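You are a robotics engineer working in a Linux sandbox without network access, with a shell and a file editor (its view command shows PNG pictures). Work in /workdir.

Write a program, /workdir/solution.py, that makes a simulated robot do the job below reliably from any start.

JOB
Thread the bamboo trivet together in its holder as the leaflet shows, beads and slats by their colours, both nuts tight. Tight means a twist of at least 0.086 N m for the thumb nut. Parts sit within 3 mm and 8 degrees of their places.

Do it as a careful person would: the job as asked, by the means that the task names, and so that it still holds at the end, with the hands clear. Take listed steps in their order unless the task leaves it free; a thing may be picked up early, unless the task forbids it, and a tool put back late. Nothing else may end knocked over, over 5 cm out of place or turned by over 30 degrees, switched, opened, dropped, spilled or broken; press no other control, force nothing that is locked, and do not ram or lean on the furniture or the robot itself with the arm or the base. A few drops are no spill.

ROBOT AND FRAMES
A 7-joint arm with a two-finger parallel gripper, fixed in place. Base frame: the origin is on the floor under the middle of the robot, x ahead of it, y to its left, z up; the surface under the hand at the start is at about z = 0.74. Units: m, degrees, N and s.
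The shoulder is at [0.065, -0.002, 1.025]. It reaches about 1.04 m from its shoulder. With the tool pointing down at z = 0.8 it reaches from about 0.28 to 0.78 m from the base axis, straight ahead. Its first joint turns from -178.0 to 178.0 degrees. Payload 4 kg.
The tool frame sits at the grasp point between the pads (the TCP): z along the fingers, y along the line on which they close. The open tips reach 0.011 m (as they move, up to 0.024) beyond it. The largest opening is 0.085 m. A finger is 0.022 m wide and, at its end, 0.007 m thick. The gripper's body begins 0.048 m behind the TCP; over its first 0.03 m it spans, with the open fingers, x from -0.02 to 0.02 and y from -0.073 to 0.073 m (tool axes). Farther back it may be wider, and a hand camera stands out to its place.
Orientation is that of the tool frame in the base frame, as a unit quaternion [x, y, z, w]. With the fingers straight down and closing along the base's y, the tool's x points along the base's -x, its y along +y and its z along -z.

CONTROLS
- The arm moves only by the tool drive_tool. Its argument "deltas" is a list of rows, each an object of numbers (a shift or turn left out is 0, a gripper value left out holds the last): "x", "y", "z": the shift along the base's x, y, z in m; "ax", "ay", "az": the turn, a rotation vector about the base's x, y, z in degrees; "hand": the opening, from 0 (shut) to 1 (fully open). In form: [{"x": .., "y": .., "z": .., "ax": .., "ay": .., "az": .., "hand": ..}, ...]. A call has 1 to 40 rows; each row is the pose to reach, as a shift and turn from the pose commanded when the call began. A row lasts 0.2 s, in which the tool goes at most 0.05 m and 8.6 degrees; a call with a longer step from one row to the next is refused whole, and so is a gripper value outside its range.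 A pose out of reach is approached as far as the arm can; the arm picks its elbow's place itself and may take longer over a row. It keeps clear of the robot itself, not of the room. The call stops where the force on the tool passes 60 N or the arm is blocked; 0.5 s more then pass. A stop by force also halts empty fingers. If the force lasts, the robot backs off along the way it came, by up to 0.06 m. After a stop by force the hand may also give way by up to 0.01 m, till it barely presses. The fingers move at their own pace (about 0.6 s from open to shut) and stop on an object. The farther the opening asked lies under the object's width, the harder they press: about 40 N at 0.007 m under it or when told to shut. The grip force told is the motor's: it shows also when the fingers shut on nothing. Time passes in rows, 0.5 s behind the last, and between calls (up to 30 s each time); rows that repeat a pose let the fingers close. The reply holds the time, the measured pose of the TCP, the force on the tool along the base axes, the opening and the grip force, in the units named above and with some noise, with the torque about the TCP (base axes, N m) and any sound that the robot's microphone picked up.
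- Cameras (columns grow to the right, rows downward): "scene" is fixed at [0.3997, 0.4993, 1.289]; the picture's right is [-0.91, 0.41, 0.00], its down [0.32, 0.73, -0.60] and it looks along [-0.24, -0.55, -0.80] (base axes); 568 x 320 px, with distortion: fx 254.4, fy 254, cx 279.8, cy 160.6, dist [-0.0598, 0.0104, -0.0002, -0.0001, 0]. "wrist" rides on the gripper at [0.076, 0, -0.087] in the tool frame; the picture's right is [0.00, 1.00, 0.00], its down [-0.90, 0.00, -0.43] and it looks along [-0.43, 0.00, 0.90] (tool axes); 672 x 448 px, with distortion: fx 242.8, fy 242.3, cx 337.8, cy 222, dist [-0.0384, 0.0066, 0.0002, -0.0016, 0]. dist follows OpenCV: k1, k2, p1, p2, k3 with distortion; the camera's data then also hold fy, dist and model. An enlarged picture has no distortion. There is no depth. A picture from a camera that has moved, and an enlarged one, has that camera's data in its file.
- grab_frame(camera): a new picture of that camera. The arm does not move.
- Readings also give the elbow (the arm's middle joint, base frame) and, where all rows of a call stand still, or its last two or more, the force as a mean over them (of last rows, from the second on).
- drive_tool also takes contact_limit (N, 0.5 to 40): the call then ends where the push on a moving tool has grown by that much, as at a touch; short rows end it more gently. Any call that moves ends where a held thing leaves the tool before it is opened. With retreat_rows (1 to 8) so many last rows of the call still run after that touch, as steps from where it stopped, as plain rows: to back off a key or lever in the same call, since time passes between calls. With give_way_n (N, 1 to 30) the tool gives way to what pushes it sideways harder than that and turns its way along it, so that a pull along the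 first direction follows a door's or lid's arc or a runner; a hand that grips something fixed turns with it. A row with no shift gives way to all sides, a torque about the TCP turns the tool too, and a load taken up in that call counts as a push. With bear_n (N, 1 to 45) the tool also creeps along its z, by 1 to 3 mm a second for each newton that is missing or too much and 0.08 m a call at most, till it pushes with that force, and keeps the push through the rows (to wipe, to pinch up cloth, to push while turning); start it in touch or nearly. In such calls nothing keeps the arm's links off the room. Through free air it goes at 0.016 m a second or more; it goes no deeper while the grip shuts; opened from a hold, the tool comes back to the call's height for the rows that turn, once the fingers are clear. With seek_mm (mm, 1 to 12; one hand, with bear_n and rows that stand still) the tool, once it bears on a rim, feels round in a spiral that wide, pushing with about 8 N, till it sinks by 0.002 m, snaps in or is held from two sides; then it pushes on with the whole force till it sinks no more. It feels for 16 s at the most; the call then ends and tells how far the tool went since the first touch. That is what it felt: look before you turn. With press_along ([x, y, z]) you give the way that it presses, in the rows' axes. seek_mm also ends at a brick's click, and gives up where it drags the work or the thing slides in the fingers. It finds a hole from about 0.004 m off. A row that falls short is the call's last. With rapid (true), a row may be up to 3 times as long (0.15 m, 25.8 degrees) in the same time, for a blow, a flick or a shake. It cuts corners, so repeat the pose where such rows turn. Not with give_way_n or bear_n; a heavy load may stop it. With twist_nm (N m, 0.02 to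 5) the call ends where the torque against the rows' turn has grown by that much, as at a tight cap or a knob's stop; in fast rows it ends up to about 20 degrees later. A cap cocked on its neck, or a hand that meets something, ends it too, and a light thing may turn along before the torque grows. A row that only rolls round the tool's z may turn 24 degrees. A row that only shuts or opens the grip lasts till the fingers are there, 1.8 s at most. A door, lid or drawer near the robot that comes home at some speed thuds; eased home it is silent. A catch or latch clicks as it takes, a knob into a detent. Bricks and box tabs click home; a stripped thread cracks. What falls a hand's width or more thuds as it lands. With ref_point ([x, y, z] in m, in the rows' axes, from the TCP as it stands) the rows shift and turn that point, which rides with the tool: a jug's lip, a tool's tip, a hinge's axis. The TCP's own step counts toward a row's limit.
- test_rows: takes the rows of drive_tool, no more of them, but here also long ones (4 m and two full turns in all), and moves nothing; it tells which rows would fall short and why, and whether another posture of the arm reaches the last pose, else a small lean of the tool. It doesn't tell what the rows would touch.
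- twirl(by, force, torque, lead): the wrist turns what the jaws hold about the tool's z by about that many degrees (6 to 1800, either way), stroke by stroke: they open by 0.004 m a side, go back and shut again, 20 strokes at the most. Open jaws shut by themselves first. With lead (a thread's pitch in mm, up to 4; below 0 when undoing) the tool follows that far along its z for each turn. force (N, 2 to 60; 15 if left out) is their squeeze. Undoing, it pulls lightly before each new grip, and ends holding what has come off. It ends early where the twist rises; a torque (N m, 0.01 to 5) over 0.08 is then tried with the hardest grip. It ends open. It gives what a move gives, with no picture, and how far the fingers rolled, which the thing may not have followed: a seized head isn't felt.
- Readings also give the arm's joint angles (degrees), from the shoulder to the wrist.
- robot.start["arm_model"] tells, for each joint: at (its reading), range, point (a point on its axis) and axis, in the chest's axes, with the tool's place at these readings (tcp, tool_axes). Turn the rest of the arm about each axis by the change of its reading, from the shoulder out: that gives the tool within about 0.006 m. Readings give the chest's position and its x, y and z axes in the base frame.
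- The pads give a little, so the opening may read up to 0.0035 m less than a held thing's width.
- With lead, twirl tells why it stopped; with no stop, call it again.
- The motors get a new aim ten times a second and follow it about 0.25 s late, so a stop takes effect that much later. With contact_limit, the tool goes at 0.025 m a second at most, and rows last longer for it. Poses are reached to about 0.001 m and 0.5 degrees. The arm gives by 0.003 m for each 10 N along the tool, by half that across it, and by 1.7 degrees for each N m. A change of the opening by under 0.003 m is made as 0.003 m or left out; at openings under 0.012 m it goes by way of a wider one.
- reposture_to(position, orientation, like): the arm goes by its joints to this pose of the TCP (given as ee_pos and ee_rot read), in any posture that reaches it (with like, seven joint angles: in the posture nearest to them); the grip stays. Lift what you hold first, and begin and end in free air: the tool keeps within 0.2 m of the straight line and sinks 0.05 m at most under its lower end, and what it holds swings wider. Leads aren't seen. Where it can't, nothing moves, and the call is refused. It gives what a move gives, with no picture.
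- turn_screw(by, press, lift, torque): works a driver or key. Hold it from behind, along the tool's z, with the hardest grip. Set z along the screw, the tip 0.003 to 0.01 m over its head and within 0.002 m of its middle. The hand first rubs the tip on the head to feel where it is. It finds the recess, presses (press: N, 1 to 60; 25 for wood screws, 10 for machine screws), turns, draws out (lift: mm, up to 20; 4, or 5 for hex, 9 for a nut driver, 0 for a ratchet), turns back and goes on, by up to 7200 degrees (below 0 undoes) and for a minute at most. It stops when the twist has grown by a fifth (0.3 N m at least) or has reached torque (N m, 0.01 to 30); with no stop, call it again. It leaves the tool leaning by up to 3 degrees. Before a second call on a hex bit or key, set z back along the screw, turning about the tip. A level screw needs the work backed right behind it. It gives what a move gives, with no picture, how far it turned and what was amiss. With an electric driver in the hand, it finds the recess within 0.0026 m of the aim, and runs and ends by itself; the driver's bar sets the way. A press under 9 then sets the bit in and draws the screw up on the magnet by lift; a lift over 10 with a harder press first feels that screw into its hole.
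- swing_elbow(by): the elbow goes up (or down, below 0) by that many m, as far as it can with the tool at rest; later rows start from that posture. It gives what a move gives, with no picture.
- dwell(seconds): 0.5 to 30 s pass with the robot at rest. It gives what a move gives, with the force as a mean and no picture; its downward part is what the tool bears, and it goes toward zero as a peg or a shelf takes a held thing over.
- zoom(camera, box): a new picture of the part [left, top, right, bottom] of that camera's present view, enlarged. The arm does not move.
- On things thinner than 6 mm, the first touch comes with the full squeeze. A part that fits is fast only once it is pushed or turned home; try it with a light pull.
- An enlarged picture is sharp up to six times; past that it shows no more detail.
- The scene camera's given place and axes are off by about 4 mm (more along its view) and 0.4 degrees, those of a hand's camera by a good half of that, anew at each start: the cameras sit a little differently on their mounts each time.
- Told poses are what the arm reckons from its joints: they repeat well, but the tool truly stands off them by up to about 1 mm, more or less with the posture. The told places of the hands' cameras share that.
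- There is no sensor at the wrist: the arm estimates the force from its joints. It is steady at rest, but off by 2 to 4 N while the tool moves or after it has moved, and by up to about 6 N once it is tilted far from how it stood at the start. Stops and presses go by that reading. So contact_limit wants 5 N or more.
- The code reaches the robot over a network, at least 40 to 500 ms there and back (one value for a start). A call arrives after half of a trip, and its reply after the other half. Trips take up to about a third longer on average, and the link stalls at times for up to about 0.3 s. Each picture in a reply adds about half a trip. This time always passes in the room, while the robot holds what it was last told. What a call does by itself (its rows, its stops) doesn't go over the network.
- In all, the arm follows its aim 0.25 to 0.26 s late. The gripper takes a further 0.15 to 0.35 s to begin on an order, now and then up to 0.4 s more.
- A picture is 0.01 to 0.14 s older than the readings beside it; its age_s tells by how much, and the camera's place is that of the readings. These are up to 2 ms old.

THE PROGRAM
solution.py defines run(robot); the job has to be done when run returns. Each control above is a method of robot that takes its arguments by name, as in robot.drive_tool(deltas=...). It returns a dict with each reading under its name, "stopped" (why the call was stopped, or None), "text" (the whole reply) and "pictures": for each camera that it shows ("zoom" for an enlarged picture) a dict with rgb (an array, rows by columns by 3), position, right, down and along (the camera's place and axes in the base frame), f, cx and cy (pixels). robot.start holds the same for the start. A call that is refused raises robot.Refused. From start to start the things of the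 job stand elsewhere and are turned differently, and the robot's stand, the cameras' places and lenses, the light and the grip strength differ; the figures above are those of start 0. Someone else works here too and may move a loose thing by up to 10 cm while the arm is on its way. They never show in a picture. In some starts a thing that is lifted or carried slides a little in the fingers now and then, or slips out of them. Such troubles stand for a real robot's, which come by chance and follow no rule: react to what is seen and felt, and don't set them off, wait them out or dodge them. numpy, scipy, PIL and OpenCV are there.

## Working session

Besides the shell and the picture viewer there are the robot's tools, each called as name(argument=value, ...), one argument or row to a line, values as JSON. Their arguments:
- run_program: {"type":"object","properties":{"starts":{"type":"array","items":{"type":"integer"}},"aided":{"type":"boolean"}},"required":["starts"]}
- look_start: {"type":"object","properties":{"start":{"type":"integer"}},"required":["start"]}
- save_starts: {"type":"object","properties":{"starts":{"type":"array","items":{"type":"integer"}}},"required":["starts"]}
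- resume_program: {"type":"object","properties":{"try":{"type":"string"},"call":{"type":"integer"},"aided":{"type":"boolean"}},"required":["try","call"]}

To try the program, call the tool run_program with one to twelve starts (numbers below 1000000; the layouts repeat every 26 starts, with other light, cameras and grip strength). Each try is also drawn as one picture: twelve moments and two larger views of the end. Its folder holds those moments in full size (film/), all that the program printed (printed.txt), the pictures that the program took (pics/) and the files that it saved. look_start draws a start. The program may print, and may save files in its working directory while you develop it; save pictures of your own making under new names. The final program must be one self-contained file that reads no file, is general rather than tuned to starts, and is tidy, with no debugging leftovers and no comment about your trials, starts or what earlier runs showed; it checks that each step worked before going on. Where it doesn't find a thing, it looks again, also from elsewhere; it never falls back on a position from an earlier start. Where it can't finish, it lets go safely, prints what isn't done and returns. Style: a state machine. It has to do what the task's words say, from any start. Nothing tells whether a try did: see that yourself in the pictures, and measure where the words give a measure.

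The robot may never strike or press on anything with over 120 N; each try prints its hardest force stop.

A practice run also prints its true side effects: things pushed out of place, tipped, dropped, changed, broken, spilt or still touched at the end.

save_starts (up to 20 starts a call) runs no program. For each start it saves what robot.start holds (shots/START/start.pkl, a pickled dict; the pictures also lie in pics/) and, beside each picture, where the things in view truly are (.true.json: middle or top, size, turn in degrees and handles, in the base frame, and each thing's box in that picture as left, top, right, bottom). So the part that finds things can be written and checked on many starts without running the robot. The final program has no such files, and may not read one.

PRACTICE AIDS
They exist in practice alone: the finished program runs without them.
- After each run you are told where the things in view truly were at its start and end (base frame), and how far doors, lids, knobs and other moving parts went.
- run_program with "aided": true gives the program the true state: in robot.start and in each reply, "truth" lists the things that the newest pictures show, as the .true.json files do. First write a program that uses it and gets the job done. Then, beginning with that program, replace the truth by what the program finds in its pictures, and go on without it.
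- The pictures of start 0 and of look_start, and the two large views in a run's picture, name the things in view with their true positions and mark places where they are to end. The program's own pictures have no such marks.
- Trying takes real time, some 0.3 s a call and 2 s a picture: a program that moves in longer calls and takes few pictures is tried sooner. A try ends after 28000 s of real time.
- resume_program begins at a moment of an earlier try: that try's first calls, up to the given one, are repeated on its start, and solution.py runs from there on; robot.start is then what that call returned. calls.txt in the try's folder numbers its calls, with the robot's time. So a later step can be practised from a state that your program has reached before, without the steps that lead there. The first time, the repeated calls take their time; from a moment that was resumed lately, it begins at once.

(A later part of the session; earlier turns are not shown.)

```bash
cd /workdir/dev; cat src/d_find.py src/b_outline.py
```

```text
# ----------------------------------------------------------------------------- finding things

class TopView:
    """The table from above, pieced together from several pictures and sorted by colour."""

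    CELL = 0.002

    def __init__(self, views, tall_things):
        x, y = np.meshgrid(np.arange(0.24, 1.04, self.CELL), np.arange(-0.84, 0.56, self.CELL))
        self.points = np.dstack([x, y, np.full_like(x, TABLE + 0.018)])
        tone, nearest = np.zeros(self.points.shape, np.float32), np.full(x.shape, np.inf)
        for view in views:
            pixels = view.project(self.points)
            distance = np.linalg.norm(self.points - view.camera.p, axis=2)
            better = (distance < nearest) & (pick(view.uncovered(tall_things, 0.006), pixels) > 0.99)
            tone[better], nearest[better] = pick(view.tone, pixels)[better], distance[better]
        tone = blur(tone, 0.7)
        misfits = [np.linalg.norm((tone - known) * (0.25, 1.5, 1.0), axis=2) for known in TONES.values()]
        self.colours = np.argmin(misfits, axis=0)

    def mask(self, name):
        return (self.colours == list(TONES).index(name)).astype(np.float32)

    def share(self, name, points):
        return pick(self.mask(name), (points - self.points[0, 0])[:, :2] / self.CELL).mean()

    def bars(self, name, half, count):
        """Poses of the rectangles of this half size that are filled best with a colour."""
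        mask = self.mask(name)
        reach = int(np.hypot(*half[:2]) / self.CELL) + 1
        around = self.points[:2 * reach + 1, :2 * reach + 1] - self.points[reach, reach]
        yaws = np.arange(0, 180, 4)
        stamps = [np.float32(Box(level((0, 0, 0), yaw), half).distance(around) <= 0) for yaw in yaws]
        for _ in range(count):
            peaks = [cv2.minMaxLoc(cv2.filter2D(mask, -1, stamp / stamp.sum()))[1::2] for stamp in stamps]
            (filled, (column, row)), yaw = max(zip(peaks, yaws))
            if filled < 0.45:
                return
            pose = level(self.points[row, column], yaw)
            mask[Box(pose, half).distance(self.points) < 0.006] = 0
            yield pose


def showing(views, box):
    return [view for view in views if view.holds(view.project(box.corners())).any()]


def find_leaflet(view):
    leaning = Pose(turn(LEAFLET_LEAN * Y) @ Z * LEAFLET_HALF[2], turn(LEAFLET_LEAN * Y))
    guesses = [level((x, y, TABLE), yaw) @ leaning
               for x, y, yaw in product((0.74, 0.79, 0.84), np.arange(0.05, 0.55, 0.05), range(-12, 13, 6))]
    score, pose = search(leaflet_outline, guesses, [view], 0.03, turns=[Z], sigmas=(4.0, 2.0, 1.2), keep=8)
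    return pose if score > 0.5 else None


def find_board(top, views, bench):
    for guess in top.bars("board", BOARD_HALF, 3):
        if bench.covers(guess.p):
            guess.p[2] = TABLE + BOARD_HALF[2]
            seen = showing(views, Box(guess, BOARD_HALF))
            rough = fit(board_outline, guess, seen, turns=[Z], sigmas=(6, 2.5))[1]
            return fit_lengthwise(board_outline, rough, seen)[1]
    return None


def find_frame(top, views):
    """The upper face of the pale slat that is set in the holder and bears the rods, with x pointing left."""
    beside = np.array(list(product(np.linspace(-0.07, 0.07, 15), (-0.022, -0.015, 0.015, 0.022), [0])))
    found = [(0.75, None)]
    for guess in top.bars(PALE, HALF[PALE], 6):
        in_holder = top.share("holder", guess.place(beside)) + 0.5 * top.share("shade", guess.place(beside))
        guess = level(at_height(guess.p, FRAME_TOP), heading(guess.r[:, 0]) % 180)
        seen = showing(views, Box(guess, HALF[PALE]))
        rough = fit(frame_top_outline, guess, seen, turns=[Z], sigmas=(4, 2.5, 1.2))[1]
        pose = fit_lengthwise(frame_outline, rough, seen)[1]
        found.append((0.5 * in_holder + fit(rods_outline, pose, seen)[0], pose))
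        dbg('frame?', in_holder, found[-1][0])  #D
    return max(found, key=score_of)[1]


def slat_kind(views, pose):
    """Tells the woods apart by how much yellower than the table a lying slat is, which holds in shade too."""
    spine = Box(pose, HALF[PALE] * 0.9).spine()
    up, aside = np.abs(pose.r[2]) @ HALF[PALE] * Z, 0.028 * np.cross(Z, pose.r[:, 0])
    own, around = (np.concatenate([view.tones(points)[:, 2] for view in views])
                   for points in (spine + up, np.vstack([spine - up + aside, spine - up - aside])))
    return PALE if np.median(own) - max(np.percentile(np.append(around, 0), 70), 0) > 0.16 else DARK


def find_slats(top, views, bench):
    sightings, found = [], []
    for guess in (guess for kind in SLATS for guess in top.bars(kind, HALF[kind], 4) if bench.covers(guess.p)):
        seen = showing(views, Box(guess, HALF[PALE]))
        postures = [bench.rest(PALE, guess.p, guess.r @ turn(roll * X)) for roll in (0, 90)]
        rough = [fit(slat_outline, pose, seen, turns=[Z], sigmas=(4, 2.5))[1] for pose in postures]
        score, pose = max((fit_lengthwise(slat_outline, pose, seen) for pose in rough), key=score_of)
        sightings.append(Part(slat_kind(seen, pose), pose, score))
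    for part in sorted(sightings, key=lambda part: -part.score):
        if part.score > 0.3 and all(other.box.distance(part.pose.p) > 0.004 for other in found):
            found.append(part)
    return found


def standing_slats(views, bench):
    """The slats that were stood on end to be turned, as far as they still show there."""
    return [part for part in bench.parts if part.kind in SLATS and part.turns_needed == 1
            and any(slide(slat_outline, part.pose, view, 0.005)[0] > 0.4 for view in showing(views, part.box))]


def spots(view, boxes):
    """Places outside the boxes where edges of all directions meet within a bead's width."""
    size = 0.005 / view.pixel_size(view.on_plane(view.size / 2, TABLE * Z))
    xx, yy, xy = (blur(entry, size) for entry in slopes(view.tone, size / 5))
    weaker = size * np.sqrt(np.maximum((xx + yy) / 2 - np.hypot((xx - yy) / 2, xy), 0))
    peaks = (weaker == ndimage.maximum_filter(weaker, int(2 * size))) & (weaker > 0.035)
    rows, columns = np.nonzero(peaks * view.uncovered(boxes, 0.003))
    return [view.on_plane(pixel, (TABLE + 0.011) * Z) for pixel in zip(columns, rows)]


def small_kind(view, p):
    """Tells beads and nuts apart by their colour as against their surroundings."""
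    own = np.median(view.tones(p + ring(0.005, 0.004).mean(axis=1)), axis=0)
    around = np.median(view.tones(p + ring(0.016, 0.0).mean(axis=1)), axis=0)
    if own[2] - around[2] > 0.38:
        return NUT
    return BLACK if own[0] - around[0] < -0.33 else CREAM


def identify(view, place, bench):
    """The bead or nut, upright or lying, that fits the picture best near a place."""
    def postures(kind):
        for surface in bench.surfaces(place):
            p = view.on_plane(view.project(place), (surface + HALF[kind][2]) * Z)
            lying = [Pose(at_height(p, surface + HALF[kind][0]), turn(yaw * Z) @ turn(90 * Y))
                     for yaw in range(0, 180, 10)]
            for guesses, turns in (([level(p)], []), (lying, [Z])):
                pose = search(OUTLINE[kind], guesses, [view], 0.008, turns=turns)[1]
                yield closure(OUTLINE[kind], pose, view) - 40 * bench.conflict(pose.p, surface), pose

    score, best = max(postures(CREAM), key=score_of)
    if not view.shows(best.p, 0.009):
        return None
    kind = small_kind(view, best.p)
    if kind == NUT:
        score, best = max(postures(NUT), key=score_of)
    return Part(kind, best, score)


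def find_small_parts(views, bench, boxes):
    sightings = [identify(view, place, bench) for view in views for place in spots(view, boxes)
                 if bench.covers(place) and view.shows(place, 0.008)]
    found = []
    for part in sorted(filter(None, sightings), key=lambda part: -part.score):
        if part.score > 0.33 and all(box.distance(part.pose.p) > 0.004 for box in boxes + [f.box for f in found]):
            found.append(part)
    return found


def bareness(view, middle, half):
    """How well both edges of a rod show over a stretch with about this middle and half length."""
    across, sigma = unit(np.cross(middle - view.camera.p, Z)), view.blurs(middle)[1]
    lines = flanks(view.camera.p - middle, 0.0025, -half, half)
    sums = np.array([[view.support(line + middle + shift * across, sigma) for line in lines]
                     for shift in np.linspace(-0.004, 0.004, 55)])
    return np.max(np.min(sums[..., 0] / np.maximum(sums[..., 1], 1), axis=1))


def rods_covered(kind, expected, view):
    """Whether the rods are hidden where a part in this pose would be."""
    return all(bareness(view, expected.place(side * ROD_OFFSET * X), HALF[kind][2] - 0.002) < 0.27
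               for side in ((1, -1) if kind in SLATS else (0,)))


def shows_on_rods(kind, expected, view):
    """Whether a part's outline shows near this pose, and it hides the rods."""
    pose = search(OUTLINE[kind], [expected], [view], 0.005)[1]
    dbg('seat', closure(OUTLINE[kind], pose, view), max(bareness(view, expected.place(side * ROD_OFFSET * X), HALF[kind][2] - 0.002) for side in ((1, -1) if kind in SLATS else (0,))), gap(pose.p, expected.p) * 1000)  #D
    return (closure(OUTLINE[kind], pose, view) > {PALE: 0.5, NUT: 0.38}.get(kind, 0.28)
            and gap(pose.p, expected.p) < 0.007 and rods_covered(kind, expected, view))


def with_closed_end(nut, view):
    """The nut's pose with z toward its closed end, judged by the end that faces the camera."""
    side = np.sign(nut.local(view.camera.p)[2])
    middle, face = (np.median(view.tones(nut.place(ring(r, side * HALF[NUT][2]).mean(axis=1)))[:, 0])
                    for r in (0.0018, 0.0042))

    def mouth(_eye):
        return ring(0.0028, side * HALF[NUT][2], count=24)

    is_open = middle < face - 0.15 and slide(mouth, nut, view, 0.001, view.blurs(nut.p)[0])[0] > 0.4
    return nut if is_open == (side < 0) else Pose(nut.p, nut.r @ turn(180 * X))


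class Bench:
    """What is known of the table and the things on it."""

    def __init__(self):
        self.leaflet = self.board = self.frame = None
        self.parts = []
        self.stack_top = FRAME_TOP

    def covers(self, p):
        """Whether a place belongs to this workplace, which lies around the holder."""
        ahead, left = (p - self.frame.p)[:2]
        return -0.34 < ahead and p[0] < 1.01 and -0.48 < left < 0.70

    def conflict(self, p, surface):
        """How far a small part on this surface would stand within the board, or out over its edge."""
        outside = Box(self.board, BOARD_HALF + Z).distance(p)
        return max(0.0, 0.006 - outside if surface == TABLE else outside - 0.001)

    def surfaces(self, p):
        """The heights on which a part at about this place may rest."""
        return [surface for surface in (TABLE, BOARD_TOP) if self.conflict(p, surface) < 0.01]

    def rest(self, kind, p, rotation):
        """The pose of a part that rests at this place, turned so."""
        return Pose(at_height(p, self.surfaces(p)[0] + HALF[kind][np.argmax(np.abs(rotation[2]))]), rotation)

    def leaflet_boxes(self):
        back = unit(at_height(self.leaflet.r[:, 0], 0))
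        prop = Box(level(at_height(self.leaflet.p + 0.06 * back, TABLE + 0.06), heading(back)), (0.06, 0.21, 0.06))
        return [Box(self.leaflet, LEAFLET_HALF), prop]

    def holder_boxes(self):
        def standing(p, half, top):
            return Box(Pose(at_height(p, (TABLE + top) / 2), self.frame.r), (*half[:2], (top - TABLE) / 2))

        rods = [standing(self.frame.place(side * ROD_OFFSET * X), (0.003, 0.003), ROD_TIP) for side in (1, -1)]
        blocks = HOLDER_BLOCKS + ((HALF[PALE], self.stack_top),)
        return rods + [standing(self.frame.p, half, top) for half, top in blocks]

    def board_boxes(self):
        pegs = self.board.place(list(product(np.linspace(-0.09, 0.09, 5), (-0.025, 0.025), [0.007])))
        return [Box(self.board, BOARD_HALF)] + [Box(level(peg), (0.0015, 0.0015, 0.003)) for peg in pegs]

    def borders(self):
        """The walls to the right and behind, and the neighbour's things to the left."""
        y = self.frame.p[1]
        return [Box(level((0.6, y - 0.59, 1.2)), (1.0, 0.1, 0.6)), Box(level((1.13, y, 1.2)), (0.1, 2.0, 0.6)),
                Box(level((0.6, y + 1.01, TABLE)), (0.4, 0.3, 0.12))]

    def large_boxes(self):
        return self.leaflet_boxes() + self.holder_boxes() + [part.box for part in self.parts if part.kind in SLATS]

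    def obstacles(self, apart_from=None):
        loose = [part.box for part in self.parts if part is not apart_from]
        return loose + self.holder_boxes() + self.board_boxes() + self.leaflet_boxes() + self.borders()


# ----------------------------------------------------------------------------------- outlines
# An outline function takes the eye's place in the thing's own frame and returns the edges that
# show from there, as an array of short segments (count x 2 ends x 3).

def stroke(a, b, count):
    ends = np.linspace(np.asarray(a, float), np.asarray(b, float), count + 1)
    return np.stack([ends[:-1], ends[1:]], axis=1)


def ring(radius, z, x=0.0, count=40):
    angles = np.linspace(0, 2 * np.pi, count + 1)
    radius = radius / np.cos(np.pi / count)
    ends = np.column_stack([x + radius * np.cos(angles), radius * np.sin(angles), np.full(count + 1, z)])
    return np.stack([ends[:-1], ends[1:]], axis=1)


def faces_eye(rim, eye):
    middle = rim.mean(axis=1)[:, :2]
    return np.sum((eye[:2] - middle) * middle, axis=1) > 0


def flanks(eye, radius, low, high, count=8):
    """The two lines that bound an upright cylinder's wall."""
    distance = np.hypot(eye[0], eye[1])
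    if distance <= 1.5 * radius:
        return []
    angles = np.arctan2(eye[1], eye[0]) + np.array([1, -1]) * np.arccos(radius / distance)
    return [stroke((x, y, low), (x, y, high), count)
            for x, y in zip(radius * np.cos(angles), radius * np.sin(angles))]


def cylinder_edges(eye, radius, half, top_rings=(), bottom_rings=(), rounding=0.00015):
    edges = flanks(eye, radius, -0.9 * half, 0.9 * half)
    rim_radius = radius - rounding * bool(edges)
    for side, rings in ((1, top_rings), (-1, bottom_rings)):
        rim = ring(rim_radius, side * (half - rounding))
        if side * eye[2] > half:
            edges += [rim] + [ring(r, side * (half - depth), count=24) for r, depth in rings]
        else:
            edges.append(rim[faces_eye(rim, eye)])
    return np.concatenate(edges)


def box_edges(eye, half, centre=(0.0, 0.0, 0.0), spacing=0.003):
    half, eye = np.asarray(half), eye - centre
    edges = [np.zeros((0, 2, 3))]
    for along, (a, b) in enumerate(((1, 2), (0, 2), (0, 1))):
        for sa, sb in product((1, -1), repeat=2):
            if sa * eye[a] > half[a] or sb * eye[b] > half[b]:
                ends = np.zeros((2, 3))
                ends[:, a], ends[:, b], ends[:, along] = sa, sb, (-1, 1)
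                edges.append(stroke(*(ends * half + centre), max(6, int(2 * half[along] / spacing))))
    return np.concatenate(edges)


def bead_outline(eye):
    mouth = ((0.0030, 0.001),)
    return cylinder_edges(eye, 0.007, 0.007, mouth, mouth)


def nut_outline(eye):
    return cylinder_edges(eye, 0.0073, 0.00675)


def slat_outline(eye):
    face = 0.010 * np.sign(eye[2])
    holes = [ring(0.0033, face, x, 20) for x in (ROD_OFFSET, -ROD_OFFSET) if abs(eye[2]) > 0.010]
    return np.concatenate([box_edges(eye, (0.079, 0.007, 0.010))] + holes)


def board_outline(eye):
    return box_edges(eye, BOARD_HALF, spacing=0.006)


def rods_outline(eye):
    """Both rods as they stand on the frame."""
    feet = np.outer((1, -1), ROD_OFFSET * X)
    return np.concatenate([line + foot for foot in feet for line in flanks(eye - foot, 0.0025, 0.005, 0.13, 30)])


def frame_top_outline(_eye):
    return box_edges(Z, HALF[PALE] * (1, 1, 0))


def frame_outline(eye):
    return np.concatenate([frame_top_outline(eye), rods_outline(eye)])


def leaflet_outline(eye):
    return box_edges(eye, LEAFLET_HALF, spacing=0.01)


def rod_outline(eye, length):
    """This much of a rod's end, with the origin in the middle of its flat tip."""
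    collar = ring(0.0025, -0.0018, count=32)
    hidden = faces_eye(collar, eye) & (np.hypot(eye[0], eye[1]) > 0.3 * eye[2])
    wall = flanks(eye, 0.0025, -length, -0.002, 10)
    return np.concatenate([ring(0.0015, 0.0, count=24), collar[~hidden]] + wall)


def pads_outline(_eye):
    """The edges of the fully opened finger pads that the wrist camera sees, in the tool frame."""
    near, far, tip, rear = 0.0115, -0.0105, 0.0071, -0.0272
    edges = []
    for inner, strip, outer in np.outer((1, -1), (0.04255, 0.04404, 0.04904)):
        edges += 3 * [stroke((near, strip, tip), (near, outer, tip), 8)]
        edges += [stroke((near, strip, rear), (near, outer, rear), 8)]
        edges += [stroke((x, y, rear), (x, y, tip - 0.003), 20)
                  for x, y in ((near, outer), (near, strip), (far, inner))]
    return np.concatenate(edges)


OUTLINE = {CREAM: bead_outline, BLACK: bead_outline, NUT: nut_outline, DARK: slat_outline, PALE: slat_outline}
```

```bash
cd /workdir/dev; cat src/c_view.py src/e_arm.py
```

```text
# ----------------------------------------------------------------------------------- pictures

def blur(image, sigma):
    return cv2.GaussianBlur(image, (0, 0), sigma)


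def pick(image, pixels, outside=0.0):
    """Interpolated values of an image at a list or a grid of (column, row) places."""
    grid = np.ascontiguousarray(pixels if pixels.ndim == 3 else pixels[None], np.float32)
    values = cv2.remap(image, grid, None, cv2.INTER_LINEAR, borderValue=(outside,) * 4)
    return values if pixels.ndim == 3 else values[0]


def slopes(tone, sigma):
    """The three entries of the colour structure tensor."""
    smooth = blur(tone, sigma)
    gx, gy = (cv2.Sobel(smooth, cv2.CV_32F, dx, 1 - dx, scale=1 / 8) for dx in (1, 0))
    return (gx * gx).sum(axis=2), (gy * gy).sum(axis=2), (gx * gy).sum(axis=2)


class View:
    """A picture without distortion, with the pose of its camera (x right, y down, z ahead)."""

    TO_TONE = np.array([[1 / 3, 1 / 3, 1 / 3], [1, -1, 0], [0, 1, -1]], np.float32)

    def __init__(self, rgb, camera, f, centre):
        self.rgb, self.camera, self.f, self.centre = rgb, camera, f, np.array(centre, float)
        self.size = np.array(rgb.shape[1::-1])
        self.tone = np.log(rgb.astype(np.float32) + 20) @ self.TO_TONE.T   # light, red, yellow
        self.tone -= np.median(self.tone[::4, ::4], axis=(0, 1))
        self._fields = {}

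    def project(self, points):
        q = self.camera.local(points)
        return self.f * q[..., :2] / np.maximum(q[..., 2:], 1e-3) + self.centre

    def ray(self, pixel):
        return self.camera.r @ unit(np.append((np.asarray(pixel) - self.centre) / self.f, 1.0))

    def on_plane(self, pixel, point, normal=Z):
        ray = self.ray(pixel)
        return self.camera.p + ray * ((point - self.camera.p) @ normal) / (ray @ normal)

    def holds(self, pixels, margin=2):
        return np.all((pixels >= margin) & (pixels <= self.size - 1 - margin), axis=-1)

    def shows(self, point, radius=0.0):
        return bool(self.holds(self.project(point), 2 + radius / self.pixel_size(point)))

    def pixel_size(self, point):
        return max(self.camera.local(point)[2], 1e-3) / self.f

    def blurs(self, point):
        """A coarse and a fine smoothing, in pixels, that suit edges at this point."""
        fine = max(1.0, 0.00018 / self.pixel_size(point))
        return 2 * fine, fine

    def tones(self, points):
        pixels = self.project(points)
        pixels = pixels[self.holds(pixels)]
        return pick(self.tone, pixels) if len(pixels) else np.zeros((0, 3))

    def uncovered(self, boxes, margin):
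        """An image that is 0 where one of the boxes shows and 1 elsewhere."""
        mask = np.ones(self.rgb.shape[:2], np.float32)
        for box in boxes:
            hull = cv2.convexHull(np.clip(self.project(box.corners(margin)), -2e4, 2e4).astype(np.int32))
            cv2.fillConvexPoly(mask, hull, 0)
        return mask

    def field(self, sigma):
        """Edge directions as doubled angles, about one long on clear edges whatever their contrast."""
        if sigma not in self._fields:
            xx, yy, xy = slopes(self.tone, sigma)
            energy = xx + yy
            norm = 0.5 * energy + blur(energy, 2.0 * sigma) + 3.0 * np.percentile(energy[::3, ::3], 40) + 1e-9
            self._fields[sigma] = np.dstack([(xx - yy) / norm, 2 * xy / norm]).astype(np.float32)
        return self._fields[sigma]

    def trace(self, segments):
        """Middles, doubled normal directions and lengths of segments in this picture."""
        ends = self.project(segments)
        dx, dy = (ends[:, 1] - ends[:, 0]).T
        square = dx * dx + dy * dy + 1e-9
        directions = np.column_stack([dy * dy - dx * dx, -2 * dx * dy]) / square[:, None]
        return ends.mean(axis=1), directions, np.sqrt(square)

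    def support(self, segments, sigma):
        """How much of the segments' length lies on edges, and how much of it is in view."""
        middles, directions, lengths = self.trace(segments)
        lengths = lengths * self.holds(middles)
        return lengths @ np.sum(pick(self.field(sigma), middles) * directions, axis=1), lengths.sum()


def closure(outline, pose, view):
    """How well the weaker half of the outline lies on edges: about 1 if wholly, 0 if not at all."""
    middles, directions, lengths = view.trace(pose.place(outline(pose.local(view.camera.p))))
    agreement = np.minimum(np.sum(pick(view.field(view.blurs(pose.p)[1]), middles) * directions, axis=1), 1)
    sectors = (np.arctan2(*(middles - view.project(pose.p)).T) // (np.pi / 4) % 8).astype(int)
    shares = np.bincount(sectors, lengths * agreement, 8) / (np.bincount(sectors, lengths, 8) + 1e-9)
    return np.sort(shares)[:4].mean()


def slide(outline, pose, view, reach, sigma=1.5, normal=Z):
    """Tries every shift within reach across the normal; returns the best score and pose."""
    middles, directions, lengths = view.trace(pose.place(outline(pose.local(view.camera.p))))
    origin = view.project(pose.p)
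    steps = int(np.ceil(reach / view.pixel_size(pose.p)))
    cells = np.round(middles).astype(int)
    low, span = cells.min(axis=0), np.ptp(cells, axis=0) + 1
    stencil = np.zeros((span[1], span[0], 2), np.float32)
    np.add.at(stencil, tuple((cells - low).T[::-1]), directions * (lengths / lengths.sum())[:, None])
    shift = np.float32([[1, 0, steps - low[0]], [0, 1, steps - low[1]]])
    window = cv2.warpAffine(view.field(sigma), shift, tuple(map(int, span + 2 * steps)), flags=cv2.INTER_NEAREST)
    _, score, _, best = cv2.minMaxLoc(cv2.matchTemplate(window, stencil, cv2.TM_CCORR))
    return score, Pose(view.on_plane(origin + best - steps, pose.p, normal), pose.r)


def share_on_edges(pose, edges, views, sigma):
    """The share of an outline, given for each of the pictures, that lies on their edges."""
    on_edges, in_view = np.sum([v.support(pose.place(e), sigma) for v, e in zip(views, edges)], axis=0)
    return on_edges / max(in_view, 1.0)


def fit(outline, pose, views, shifts=(X, Y), turns=(), sigmas=(2.5, 1.2)):
    """Refines a pose along and about the given axes; returns the score and the pose."""
    shifts, turns = np.reshape(shifts, (-1, 3)), np.reshape(turns, (-1, 3))
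    count = len(shifts) + len(turns)
    for sigma in sigmas:
        edges = [outline(pose.local(v.camera.p)) for v in views]

        def moved(q, start=pose):
            return Pose(start.p + 0.001 * q[:len(shifts)] @ shifts, turn(q[len(shifts):] @ turns) @ start.r)

        def pixels(q):
            return np.concatenate([v.project(moved(q).place(e[:, 0])) for v, e in zip(views, edges)])

        def misfit(q):
            return -share_on_edges(moved(q * scale), edges, views, sigma)

        rest = pixels(np.zeros(count))
        scale = np.array([sigma / max(np.linalg.norm(pixels(q) - rest, axis=1).mean(), 0.1) for q in np.eye(count)])
        simplex = np.vstack([np.zeros(count), 0.8 * np.eye(count)])
        best = optimize.minimize(misfit, simplex[0], method="Nelder-Mead",
                                 options={"initial_simplex": simplex, "xatol": 0.04, "fatol": 1e-3})
        pose = moved(best.x * scale)
    return -best.fun, pose


def fit_lengthwise(outline, pose, views, shifts=(X, Y), turns=(Z,)):
    """Refines the pose of a long thing whose sides fit already, trying every shift along them."""
    edges = [outline(pose.local(view.camera.p)) for view in views]
    options = (pose.shifted(by * pose.r[:, 0]) for by in np.linspace(-0.05, 0.05, 161))
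    best = max(options, key=lambda option: share_on_edges(option, edges, views, 2.5))
    return max((fit(outline, guess, views, shifts, turns) for guess in (pose, best)), key=score_of)


def search(outline, guesses, views, reach, shifts=(X, Y), turns=(), sigmas=None, keep=2, normal=Z):
    """Slides every guess over the first picture and refines the best ones; returns a score and a pose."""
    sigmas = sigmas or views[0].blurs(guesses[0].p)
    rough = sorted((slide(outline, guess, views[0], reach, sigmas[0], normal) for guess in guesses), key=score_of)
    return max((fit(outline, pose, views, shifts, turns, sigmas) for _, pose in rough[-keep:]), key=score_of)


def score_of(result):
    return result[0]


# ------------------------------------------------------------------------------------ the arm

FULL_OPENING = 0.085
FINGERTIP = 0.024                  # beyond the TCP, with the fingers nearly shut
PAD_HALF = 0.011
TRAVEL_HEIGHT = ROD_TIP + 0.085
SWING_HEIGHT = ROD_TIP + 0.13      # for moves by the joints, in which the hand may sink


class Mishap(Exception):
    """A step did not go as planned."""


def attitude(yaw, tilt=0.0, roll=0.0):
    """The hand pointing down with its camera toward yaw; a tilt above 0 brings the camera on top."""
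    return turn(yaw * Z) @ turn(roll * X) @ turn(-tilt * Y) @ turn(180 * X)


def attitude_angles(rotation):
    yaw, roll, pitch = Rotation.from_matrix(rotation @ turn(180 * X)).as_euler("ZXY", degrees=True)
    return np.array([yaw, -pitch, roll])


def camera_pose(picture):
    axes = np.column_stack([picture["right"], picture["down"], picture["along"]])
    return Pose(np.array(picture["position"]), Rotation.from_matrix(axes).as_matrix())


class Arm:
    """Moves the hand through absolute poses and takes pictures with its camera."""

    UPPER_ARM, FOREARM, HAND = 0.4208, 0.3143, 0.3095

    def __init__(self, robot):
        self.robot, self.reply = robot, robot.start
        self.aim = self.pose
        self.lens = robot.start["pictures"]["wrist"]
        self.mount = self.pose.inverse() @ camera_pose(self.lens)
        self.mount_error = level((0, 0, 0))
        joints = robot.start["arm_model"]["point"]
        self.shoulder = at_height(joints[0], joints[1][2]) + robot.start["chest position"]

    @property
    def pose(self):
        return Pose(np.array(self.reply["ee_pos"]), Rotation.from_quat(self.reply["ee_rot"]).as_matrix())

    @property
    def holding(self):
        return self.reply["grip_force"] > 5 and 0.008 < self.reply["grip_width"] < 0.025

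    def call(self, control, **arguments):
        self.reply = {**self.reply, **getattr(self.robot, control)(**arguments)}
        return self.reply

    def bearing(self, p):
        return heading(p - self.shoulder)

    def wrist(self, tool):
        return tool.p - self.HAND * tool.r[:, 2] - self.shoulder

    def reaches(self, tool):
        wrist = self.wrist(tool)
        span = np.linalg.norm(wrist)
        if not 0.285 < span < 0.718 or np.hypot(*wrist[:2]) < 0.2:
            return False
        bend = np.arccos((span ** 2 + self.UPPER_ARM ** 2 - self.FOREARM ** 2) / (2 * span * self.UPPER_ARM))
        elbow = turn(np.degrees(bend) * unit(np.cross(wrist, Z))) @ wrist * self.UPPER_ARM / span
        twist = wrap(attitude_angles(tool.r)[0] - heading(wrist))
        return angle_between(wrist - elbow, tool.r[:, 2]) < 110 and abs(twist) < 150

    def within_reach(self, tool):
        """The nearest pose at the same height and in the same attitude that the arm reaches."""
        outward = unit(at_height(self.wrist(tool), 0))
        options = (tool.shifted(outward * by) for by in sorted(np.arange(-25, 13) / 100, key=abs))
        return next(filter(self.reaches, options), tool)

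    def above(self, tool, height=TRAVEL_HEIGHT):
        return self.within_reach(Pose(at_height(tool.p, max(tool.p[2], height)), tool.r))

    def crossing(self, goal, height, step=0.035):
        """The poses that lead from over the present place to over the goal, nowhere below this height."""
        start = self.above(self.aim, height)
        return [start] + [self.within_reach(pose) for pose in self.path(start, self.above(goal, height), step)]

    def path(self, start, goal, step):
        """Poses along a straight line, turning the way that keeps the last joint within its range."""
        ends = np.array([attitude_angles(pose.r) for pose in (start, goal)])
        bearings = np.array([heading(self.wrist(pose)) for pose in (start, goal)])
        short_way = wrap(ends[1, 0] - ends[0, 0])
        ends[:, 0] = ends[0, 0] + (0, short_way) if abs(short_way) < 40 else bearings + wrap(ends[:, 0] - bearings)
        count = int(max(np.linalg.norm(goal.p - start.p) / step, np.linalg.norm(ends[1] - ends[0]) / 7.0)) + 1
        return [Pose(p, attitude(*angles))
                for p, angles in zip(np.linspace(start.p, goal.p, count + 1), np.linspace(*ends, count + 1))][1:]

    def move(self, *goals, step=0.04, opening=None, limit=None):
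        """Goes through the goals. With a force limit, returns whether a touch ended the move."""
        poses = [pose for start, goal in zip((self.aim,) + goals, goals) for pose in self.path(start, goal, step)]
        hand = {} if opening is None else {"hand": opening / FULL_OPENING}
        guard = {} if limit is None else {"contact_limit": limit}
        for first in range(0, len(poses), 24):
            chunk = poses[first:first + 24]
            rows = [{**self.row(pose), **hand} for pose in chunk + chunk[-1:]]
            stopped = self.call("drive_tool", deltas=rows, **guard)["stopped"]
            if stopped:
                self.aim = self.pose
                if limit is None:
                    raise Mishap(stopped)
                return True
            self.aim = chunk[-1]
            if not self.is_at(self.aim):
                break
        self.follow(0.35)
        return False

    def row(self, pose):
        rotation = Rotation.from_matrix(pose.r @ self.aim.r.T).as_rotvec(degrees=True)
        return dict(zip(("x", "y", "z", "ax", "ay", "az"), map(float, (*(pose.p - self.aim.p), *rotation))))

    def follow(self, share):
        """Draws the reckoned aim toward the measured pose, so that no offset builds up between them."""
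        error = np.array(list(self.row(self.pose).values()))
        if np.linalg.norm(error[:3]) > 0.004 or np.linalg.norm(error[3:]) > 2:
            share = 1.0
        self.aim = Pose(self.aim.p + share * error[:3], turn(share * error[3:]) @ self.aim.r)

    def is_at(self, tool):
        return np.linalg.norm(self.pose.p - tool.p) < 0.004 and turned_by(self.pose, tool) < 2.6

    def reposture(self, tool):
        """Goes to a pose in free air by the joints, with the elbow up, if there is such a way."""
        bearing = heading(self.wrist(tool))
        like = [bearing, 20, 0, 90, 0, 60, wrap(attitude_angles(tool.r)[0] - bearing)]
        with suppress(self.robot.Refused):
            self.call("reposture_to", position=tool.p.tolist(), like=list(map(float, like)),
                      orientation=Rotation.from_matrix(tool.r).as_quat().tolist())
            self.aim = tool if self.is_at(tool) else self.pose

    def rise(self, height=TRAVEL_HEIGHT):
        if self.aim.p[2] < height - 0.005:
            self.move(self.above(self.aim, height))

    def is_cramped(self):
        """Whether the posture wants mending; while the hand is low, that is put off as long as may be."""
        limits = (82, 75, 160, 168) if self.aim.p[2] < TRAVEL_HEIGHT - 0.01 else (82, 40, 110, 160)
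        return np.any(np.abs(self.reply["joint angles"])[[1, 2, 4, 6]] > limits)

    def go(self, goal, opening=None, height=TRAVEL_HEIGHT):
        """Goes to the goal by way of this height, and into a better posture if that is needed."""
        self.rise(height)
        if not self.is_cramped():
            self.move(*self.crossing(goal, height), opening=opening)
        if self.is_cramped() or not self.is_at(self.above(goal, height)):
            self.rise(SWING_HEIGHT)
            self.reposture(self.aim)
            self.move(*self.crossing(goal, SWING_HEIGHT), opening=opening)
            if not self.is_at(self.above(goal, SWING_HEIGHT)):
                self.reposture(self.above(goal, SWING_HEIGHT))
            if not self.is_at(self.above(goal, SWING_HEIGHT)):
                raise Mishap("the arm fell short of its goal")
        if not self.is_at(goal):
            self.move(goal)

    def open_to(self, opening):
        self.call("drive_tool", deltas=[{"hand": opening / FULL_OPENING}] * 3)

    def shut(self):
        self.open_to(0.0)

    def zoom(self, box):
        picture = self.call("zoom", camera="wrist", box=[int(round(edge)) for edge in box])["pictures"]["zoom"]
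        return View(np.asarray(picture["rgb"]), camera_pose(picture) @ self.mount_error,
                    picture["f"], (picture["cx"], picture["cy"]))

    def look(self, point, radius):
        """An enlarged picture that takes in a ball round the point."""
        q = (self.pose @ self.mount @ self.mount_error).local(point)
        offset = q[:2] / q[2]
        square, (k1, k2) = offset @ offset, self.lens["dist"][:2]
        middle = self.lens["f"] * offset * (1 + k1 * square + k2 * square ** 2) + (self.lens["cx"], self.lens["cy"])
        size = np.array(self.lens["rgb"].shape[1::-1])
        half = size * np.clip(self.lens["f"] * radius / q[2] / size[1], 1 / 12, 1 / 2.1)
        middle = np.clip(middle, half, size - half)
        return self.zoom((*(middle - half), *(middle + half)))

    def wide_look(self):
        picture = self.call("grab_frame", camera="wrist")["pictures"]["wrist"]
        f, fy, cx, cy = (self.lens[key] for key in ("f", "fy", "cx", "cy"))
        lens, ideal = (np.array([[f, 0, cx], [0, down, cy], [0, 0, 1]]) for down in (fy, f))
        rgb = cv2.undistort(np.asarray(picture["rgb"]), lens, np.array(self.lens["dist"]), None, ideal)
        return View(rgb, camera_pose(picture) @ self.mount_error, f, (cx, cy))
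```

```bash
cd /workdir/dev; cat data.py build.sh t32.py src/z_dev.py; ls ../runs | tail -14; ls ../runs/038_start5211
```

```text
import glob,pickle,cv2,numpy as np,os
G={'__name__':'sol'}
import types,sys
def lib(files='[a-h]_*'):
    m=types.ModuleType('sol');sys.modules['sol']=m
    src=''.join(open(f).read() for f in sorted(glob.glob(f'/workdir/dev/src/{files}.py')))
    open('/tmp/sol_lib.py','w').write(src)
    exec(compile(src,'/tmp/sol_lib.py','exec'),m.__dict__);return m
S=lib()
globals().update({k:v for k,v in S.__dict__.items() if not k.startswith('__')})
RUNS=sorted(glob.glob('/workdir/runs/01[23]_*'),key=lambda d:int(d.split('start')[-1]))
class Run:
    def __init__(s,d):
        if not d.startswith('/'): d=glob.glob(f'/workdir/runs/{d}')[0]
        s.d=d;s.n=int(d.split('start')[-1]);s.meta=pickle.load(open(d+'/data.pkl','rb'));s.mount=Pose(np.zeros(3),np.eye(3))
        s.known=pickle.load(open(d+'/known.pkl','rb')) if os.path.exists(d+'/known.pkl') else []
        if os.path.exists('/workdir/dev/mounts.pkl'):
            m=pickle.load(open('/workdir/dev/mounts.pkl','rb')).get(s.n)
            if m: s.mount=Pose(*m)
        if 'mount' in s.meta: s.mount=Pose(*s.meta['mount'])
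    def bench(s):
        b=Bench();b.leaflet,b.board,b.frame=[q and Pose(*q) for q in s.meta['bench']];return b
    def names(s,a,b): return [k for k in s.meta if k[0]=='p' and k[1:].isdigit() and a<=int(k[1:])<=b]
    def view(s,n,raw=False):
        if isinstance(n,int): n=f'p{n:03d}'
        p=s.meta[n];rgb=cv2.imread(glob.glob(f'{s.d}/{n}.[pj][np]g')[0])[...,::-1].copy()
        cam=Pose(np.array(p['position']),Rotation.from_matrix(np.column_stack([p['right'],p['down'],p['along']])).as_matrix())
        if 'dist' in p:
            K=np.array([[p['f'],0,p['cx']],[0,p['fy'],p['cy']],[0,0,1]]);K2=K.copy();K2[1,1]=p['f']
            rgb=cv2.undistort(rgb,K,np.array(p['dist']),None,K2)
        return View(rgb,cam if raw else cam@s.mount,p['f'],(p['cx'],p['cy']))
    def tool(s,n):
        if isinstance(n,int): n=f'p{n:03d}'
        st=s.meta[n]['state'];return Pose(np.array(st['ee_pos']),Rotation.from_quat(st['ee_rot']).as_matrix())
    def things(s,name): return [t for t in s.known if name in t['name']]
def draw(v,items,crop=None,scale=1,g=0.8):
    im=cv2.resize((255*(v.rgb[...,::-1]/255.)**g).astype(np.uint8),None,fx=scale,fy=scale,interpolation=cv2.INTER_CUBIC)
    for it in items:
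        o,pose=it[:2];col=it[2] if len(it)>2 else (0,255,0)
        for a,b in (v.project(pose.place(o(pose.local(v.camera.p))))+.5)*scale-.5:
            a,b=a+(b-a)*.3,a+(b-a)*.7
            if abs(a).max()<1e4: cv2.line(im,tuple((a*16).astype(int)),tuple((b*16).astype(int)),col,1,cv2.LINE_AA,4)
    if crop:
        c=v.project(items[0][1].p)*scale;im=cv2.getRectSubPix(im,crop,tuple(map(float,np.round(c))))
    return im
def sheet(T,cols,name='/workdir/dev/a.png'):
    T=list(T)
    while len(T)%cols:T.append(T[0]*0)
    cv2.imwrite(name,np.vstack([np.hstack(T[i:i+cols]) for i in range(0,len(T),cols)]))
def label(im,t): cv2.putText(im,str(t),(3,13),0,.42,(0,255,255),1);return im
np.set_printoptions(precision=2,suppress=True,linewidth=170)

import json
class Raw:
    """pictures of a run of the final program, by call number"""
    def __init__(s,d):
        s.d=d if d.startswith('/') else glob.glob(f'/workdir/runs/{d}')[0];s.n=int(s.d.split('start')[-1])
        s.zooms=sorted(int(os.path.basename(f)[:-9])-1 for f in glob.glob(s.d+'/pics/*_zoom.png'))
        s.wides=sorted(int(os.path.basename(f)[:-10])-1 for f in glob.glob(s.d+'/pics/*_wrist.png'))[1:]
        s.err=level((0,0,0));f=f'/workdir/shots/{s.n}/start.pkl'
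        if os.path.exists(f):
            s.arm=Arm(types.SimpleNamespace(start=pickle.load(open(f,'rb'))));view=s.view(s.zooms[0]);tool=view.camera@s.arm.mount.inverse()
            sight=unit(tool.p-view.camera.p)
            s.pads,seen=search(pads_outline,[tool.shifted(d*sight) for d in np.linspace(-.012,.012,25)],[view],.009,(X,Y,Z),[sight],(2.,1.2),3,view.camera.r[:,2])
            s.err=view.camera.inverse()@tool@seen.inverse()@view.camera
    def view(s,n):
        f=glob.glob(f'{s.d}/pics/{n+1:03d}_*.png')[0];p=json.load(open(f[:-3]+'json'));rgb=cv2.imread(f)[...,::-1].copy()
        if 'dist' in p:
            K=np.array([[p['f'],0,p['cx']],[0,p['fy'],p['cy']],[0,0,1]]);K2=K.copy();K2[1,1]=p['f'];rgb=cv2.undistort(rgb,K,np.array(p['dist']),None,K2)
        return View(rgb,camera_pose(p)@s.err,p['f'],(p['cx'],p['cy']))
    def survey(s,k=0):
        w=s.wides[k];views=[s.view(n) for n in [z for z in s.zooms if z>w][:16]]
        b=Bench();b.leaflet=find_leaflet(s.view(w))
        if k: b.frame=s.survey(0)[0].frame;b.leaflet=b.leaflet or s.survey(0)[0].leaflet
        else: b.frame=find_frame(TopView(views,b.leaflet_boxes()),views)
        return b,views
S.dbg=lambda *a:0
#!/bin/bash
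# build.sh dev [extra.py] | final
cd /workdir/dev
if [ "$1" = final ]; then cat src/[a-h]_*.py | grep -v '#D$' > ../solution.py; else cat src/[a-h]_*.py src/z_dev.py $2 > ../solution.py; fi
python3 -m py_compile ../solution.py && rm -rf ../__pycache__; wc -l ../solution.py
from data import *
r=Raw('033_start2092')
k=max(i for i,w in enumerate(r.wides) if w<583)
b,views=r.survey(k);b.stack_top=.902
top=TopView(views,b.leaflet_boxes()+b.holder_boxes());b.board=find_board(top,views,b)
b.parts=find_slats(top,views,b);b.parts+=find_small_parts(views,b,b.large_boxes())
for p in b.parts: print(p.kind,p.pose.p.round(3),p.turns_needed,round(p.score,2))
v=r.view(583);arm=r.arm;t=v.camera@r.err.inverse()@arm.mount.inverse();arm.aim=t
seen=find_small_parts([v],b,b.large_boxes())
for p in seen: print('close',p.kind,p.pose.p.round(3),p.turns_needed,round(p.score,2))
n=seen[0];n.pose=with_closed_end(n.pose,v);print(n.turns_needed)
b.parts=[n]+[p for p in b.parts if gap(p.pose.p,n.pose.p)>.011]
pl=Planner(arm,b);h=pl.pick([n])[1];print(h.tool.p,attitude_angles(h.tool.r))
arm.aim=arm.above(t)
goals=arm.crossing(h.hover,TRAVEL_HEIGHT)
poses=[pose for s,g in zip([arm.aim]+goals,goals) for pose in arm.path(s,g,.04)]
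for i,p in enumerate(poses+arm.path(poses[-1],h.hover,.04)): print(i,p.p.round(2),attitude_angles(p.r).round(0),(arm.wrist(p)+arm.shoulder).round(2),arm.reaches(p))
cv2.imwrite('a.png',v.rgb[...,::-1])
print('--- as approach() did it')
up=Part(NUT,level(n.pose.p));h0=pl.hold(up,pl.useful_grasps(up),b.obstacles(n))
h=Hold(n.pose@up.pose.inverse()@h0.tool,h0.opening);print('has_room',pl.has_room(h,b.obstacles(n),.0005),'lowest',h.lowest)
goals=arm.crossing(h.hover,TRAVEL_HEIGHT)
poses=[pose for s,g in zip([arm.aim]+goals,goals) for pose in arm.path(s,g,.04)]
print(len(poses),'rows; first row with the hand at the table:',next(i+1 for i,p in enumerate(poses) if Hold(p,.03).lowest<TABLE))


import pickle, time
from PIL import Image
np.set_printoptions(precision=2, suppress=True, linewidth=200)
LIMIT = 2200
LOG = open('log.txt', 'w')
def fmt(a):
    if isinstance(a, Part): return f"<{a.kind} {np.round(a.pose.p*1000,1).tolist()} t{a.turns_needed} h{heading(a.pose.r[:, 2 if a.kind not in SLATS else 0]):.0f} s{a.score:.2f}>"
    return f'{a:.4g}' if isinstance(a, (float, np.floating)) else str(a)
def dbg(*a): print(*map(fmt, a), file=LOG, flush=True)
class Spy:
    def __init__(s, robot): s.r = robot; s.start = robot.start; s.Refused = robot.Refused; s.n = 0; s.meta = {}; s.job = None; s.last = dict(robot.start)
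    def __getattr__(s, name):
        def f(**k):
            r = getattr(s.r, name)(**k); s.n += 1; s.last.update(r)
            if s.last['clock'] > LIMIT: raise TimeoutError
            known = ('clock', 'ee_pos', 'ee_rot', 'wrist_force', 'mean force', 'torque', 'grip_width', 'grip_force', 'joint angles', 'elbow', 'joints allow', 'chest')
            if name in ('zoom', 'grab_frame'):
                p = list(r['pictures'].values())[-1]; n = f'p{s.n:03d}'; Image.fromarray(p['rgb']).save(n + '.jpg', quality=95, subsampling=0)
                s.meta[n] = dict(p, rgb=None, state={k: v for k, v in s.last.items() if k not in ('pictures', 'truth')}, truth=r.get('truth'))
                T = [t for t in r.get('truth') or [] if np.linalg.norm(np.array(t['centre']) - s.last['ee_pos']) < .075 and t['name'] in HALF]
                dbg(f'  #{s.n}', name, *[(t['name'], t['centre'], t['yaw'], t['tilt']) for t in T])
            else:
                e = attitude_angles(Rotation.from_quat(r['ee_rot']).as_matrix())
                dbg(f'  #{s.n}', r['clock'], name[:5], len(k.get('deltas', [])), np.round(np.array(r['ee_pos']) * 1000, 1).tolist(), e.round(1).tolist(), 'F', r['wrist_force'], 'w', r['grip_width'], r['grip_force'], 'q', [int(a) for a in r['joint angles']], *[l[:260] for l in r['text'].split('\n') if not l.startswith(known)])
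            return {k: v for k, v in r.items() if k != 'truth'}
        return f
def run(robot):
    spy = Spy(robot)
    try:
        if 'RESUME' in globals(): RESUME(spy)
        else:
            spy.job = Assembly(spy)
            if 'SETUP' in globals(): SETUP(spy.job)
            spy.job.run()
    except TimeoutError: print('DEV LIMIT')
    finally:
        j = spy.job
        spy.meta['mount'] = (j.arm.mount_error.p, j.arm.mount_error.r)
        spy.meta['bench'] = [q and (q.p, q.r) for q in (j.bench.leaflet, j.bench.board, j.bench.frame)]
        pickle.dump(spy.meta, open('data.pkl', 'wb'))
037_start3116
037_start3121
038_start5200
038_start5201
038_start5203
038_start5206
038_start5208
038_start5211
038_start5212
038_start5214
038_start5217
038_start5218
038_start5220
038_start5222
calls.txt
film
film.png
pics
printed.txt
solution.py
```

save_starts(
  starts=[5211,5201,5208,5218],
)

```text
shots/5211: start.pkl, pics/000_scene.true.json, pics/000_wrist.true.json
shots/5201: start.pkl, pics/000_scene.true.json, pics/000_wrist.true.json
shots/5208: start.pkl, pics/000_scene.true.json, pics/000_wrist.true.json
shots/5218: start.pkl, pics/000_scene.true.json, pics/000_wrist.true.json
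```

```bash
cd /workdir/runs; for s in 5211 5201 5208 5218; do echo == $s; cat 038_start$s/printed.txt; wc -l 038_start$s/calls.txt; done; sed -n 1,12p 038_start5211/calls.txt; tail -30 038_start5211/calls.txt | cut -c1-200; grep -n -i "twirl\|stop" 038_start5218/calls.txt | cut -c1-220
```

```text
== 5211
Not done: pale slat, thumb nut, thumb nut.
782 038_start5211/calls.txt
== 5201
take: the fingers did not close on the dark slat alone
choose: no dark slat was found within reach
choose: no dark slat was found within reach
approach: no dark slat shows where one was seen
choose: no dark slat was found within reach
choose: no dark slat was found within reach
choose: no dark slat was found within reach
choose: no dark slat was found within reach
approach: no dark slat shows where one was seen
choose: no dark slat was found within reach
choose: no dark slat was found within reach
choose: no dark slat was found within reach
Not done: dark slat, black bead, black bead, pale slat, thumb nut, thumb nut.
547 038_start5201/calls.txt
== 5208
approach: no dark slat shows where one was seen
approach: no dark slat shows where one was seen
approach: no dark slat shows where one was seen
choose: no dark slat was found within reach
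choose: no dark slat was found within reach
choose: no dark slat was found within reach
choose: no dark slat was found within reach
choose: no dark slat was found within reach
choose: no dark slat was found within reach
choose: no dark slat was found within reach
choose: no dark slat was found within reach
choose: no dark slat was found within reach
Not done: dark slat, black bead, black bead, pale slat, thumb nut, thumb nut.
527 038_start5208/calls.txt
== 5218
tighten: the nut has not come tight
align: stopped in row 5: the held thing left the tool; the commanded pose is now the measured one
check: the thumb nut is not on the rods
The trivet is threaded and both nuts are tight.
548 038_start5218/calls.txt
1 9.7 s reposture_to
2 11.0 s drive_tool
3 11.2 s zoom
4 14.3 s drive_tool
5 14.4 s grab_frame
6 18.2 s drive_tool
7 18.4 s zoom
8 18.6 s zoom
9 18.9 s zoom
10 19.2 s zoom
11 21.8 s drive_tool
12 21.9 s zoom
753 1327.1 s drive_tool
754 1328.4 s drive_tool
755 1331.0 s drive_tool
756 1331.2 s zoom
757 1334.1 s drive_tool
758 1336.2 s drive_tool
759 1338.2 s drive_tool
760 1338.3 s zoom
761 1341.3 s drive_tool
762 1342.7 s drive_tool
763 1345.4 s drive_tool
764 1345.5 s zoom
765 1348.5 s drive_tool
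766 1350.6 s drive_tool
767 1352.6 s drive_tool
768 1352.9 s zoom
769 1355.8 s drive_tool
770 1357.9 s drive_tool
771 1359.8 s drive_tool
772 1360.0 s zoom
773 1362.3 s drive_tool
774 1363.7 s drive_tool
775 1366.3 s drive_tool
776 1366.5 s zoom
777 1369.4 s drive_tool
778 1374.0 s drive_tool
779 1375.1 s drive_tool
780 1378.7 s reposture_to
781 1380.0 s drive_tool
782 1381.1 s drive_tool
395:395 789.8 s twirl
397:397 861.4 s twirl
399:399 887.8 s twirl
401:401 903.5 s twirl
403:403 927.9 s twirl
405:405 943.9 s twirl
407:407 960.5 s twirl
409:409 977.0 s twirl
421:421 1015.5 s twirl
535:535 1256.8 s twirl
537:537 1328.5 s twirl
539:539 1377.2 s twirl
541:541 1393.0 s twirl
543:543 1407.3 s twirl
```

```bash
cd /workdir/dev; diff -r src_031 src | head -200
```

```text
diff -r src_031/a_head.py src/a_head.py
36d35
< HOLDER_HALF = np.array([0.116, 0.035, 0.006])
39a39,41
> # Half length, half width and top of the holder's lugs, foot and socket.
> HOLDER_BLOCKS = (((0.116, 0.014), TABLE + 0.009), ((0.095, 0.032), TABLE + 0.007), ((0.090, 0.019), FRAME_TOP))
> 
144,145c146,150
<         """Its size along that one of its axes which is nearest to the direction."""
<         return 2 * HALF[self.kind][np.argmax(np.abs(direction @ self.pose.r))]
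---
>         """Its size between pads that close along the direction; a slat turns square to them."""
>         shares = np.abs(direction @ self.pose.r)
>         if self.kind in SLATS:
>             return 2 * HALF[self.kind][np.argmax(shares)]
>         return 2 * HALF[self.kind][1:] @ (np.hypot(*shares[:2]), shares[2])
diff -r src_031/d_find.py src/d_find.py
231,233c231,232
<         return rods + [standing(self.frame.p, HOLDER_HALF, TABLE + 0.012),
<                        standing(self.frame.p, (0.092, 0.020), FRAME_TOP),
<                        standing(self.frame.p, HALF[PALE], self.stack_top)]
---
>         blocks = HOLDER_BLOCKS + ((HALF[PALE], self.stack_top),)
>         return rods + [standing(self.frame.p, half, top) for half, top in blocks]
diff -r src_031/f_plan.py src/f_plan.py
68,69c68
<         reached = self.arm.reaches(hold.tool) and self.arm.reaches(hold.hover)
<         return reached and hold.lowest > TABLE + 0.001 and self.has_room(hold, boxes, margin)
---
>         return self.arm.reaches(hold.tool) and self.arm.reaches(hold.hover) and self.has_room(hold, boxes, margin)
79c78
<         return all(np.all(box.distance(middles) > radii) for box in nearest_first)
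---
>         return hold.lowest > TABLE + 0.001 and all(np.all(box.distance(middles) > radii) for box in nearest_first)
130a130,134
>     def makeshift_grasps(self, part):
>         """Grasps from any side and with the pads' edge, for a bead or nut that rests against something."""
>         options = product((0.003, -0.003, 0.006, -0.006, 0.008, -0.008), (0, 20, -20, 37, -37), range(0, 360, 5))
>         return [grasp(part, yaw, tilt, ahead=ahead) for ahead, tilt, yaw in options if part.kind not in SLATS]
> 
138c142,143
<         options = product(rooms, [tool for tool in grasps if self.failures(tool) < 2])
---
>         sound = [tool for tool in grasps if part.kind in SLATS or abs(tool.local(part.pose.p)[0]) < 0.0085]
>         options = product(rooms, [tool for tool in sound if self.failures(tool) < 2])
148c153
<         for grasps in (self.useful_grasps, self.carrying_grasps):
---
>         for grasps in (self.useful_grasps, self.carrying_grasps, self.makeshift_grasps):
diff -r src_031/g_job.py src/g_job.py
170c170,171
<         if part.kind in SLATS and not part.turns_needed:
---
>         upright_slat = part.kind in SLATS and not part.turns_needed
>         if upright_slat:
173,174c174,175
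<         lying_slat = part.kind in SLATS and part.turns_needed != 1
<         return part.score > 0.45 and (not lying_slat or slat_kind([view], part.pose) == part.kind)
---
>         colour_shows = upright_slat and angle_between(view.camera.p - part.pose.p, Z) < 35
>         return part.score > 0.45 and (not colour_shows or slat_kind([view], part.pose) == part.kind)
209a211,218
>     def hover(self):
>         """Brings the open hand over the part; if it does not get there, other holds come first next time."""
>         try:
>             self.go(self.hold.hover, self.hold.opening)
>         except Mishap:
>             self.planner.failed.append(self.hold.tool)
>             raise
> 
213,214c222,223
<             self.go(self.hold.hover, self.hold.opening)
<             before, planned = self.part.pose, self.hold
---
>             self.hover()
>             before, planned = Part(self.kind, self.part.pose), self.hold
225c234
<             self.hold = Hold(self.part.pose @ before.inverse() @ planned.tool, planned.opening)
---
>             moved = Hold(self.part.pose @ before.pose.inverse() @ planned.tool, planned.opening)
227c236,238
<             if not self.planner.has_room(self.hold, boxes, 0.0005) and not self.replan():
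---
>             if self.part.turns_needed == before.turns_needed and self.planner.has_room(moved, boxes, 0.0005):
>                 self.hold = moved
>             elif not self.replan():
```

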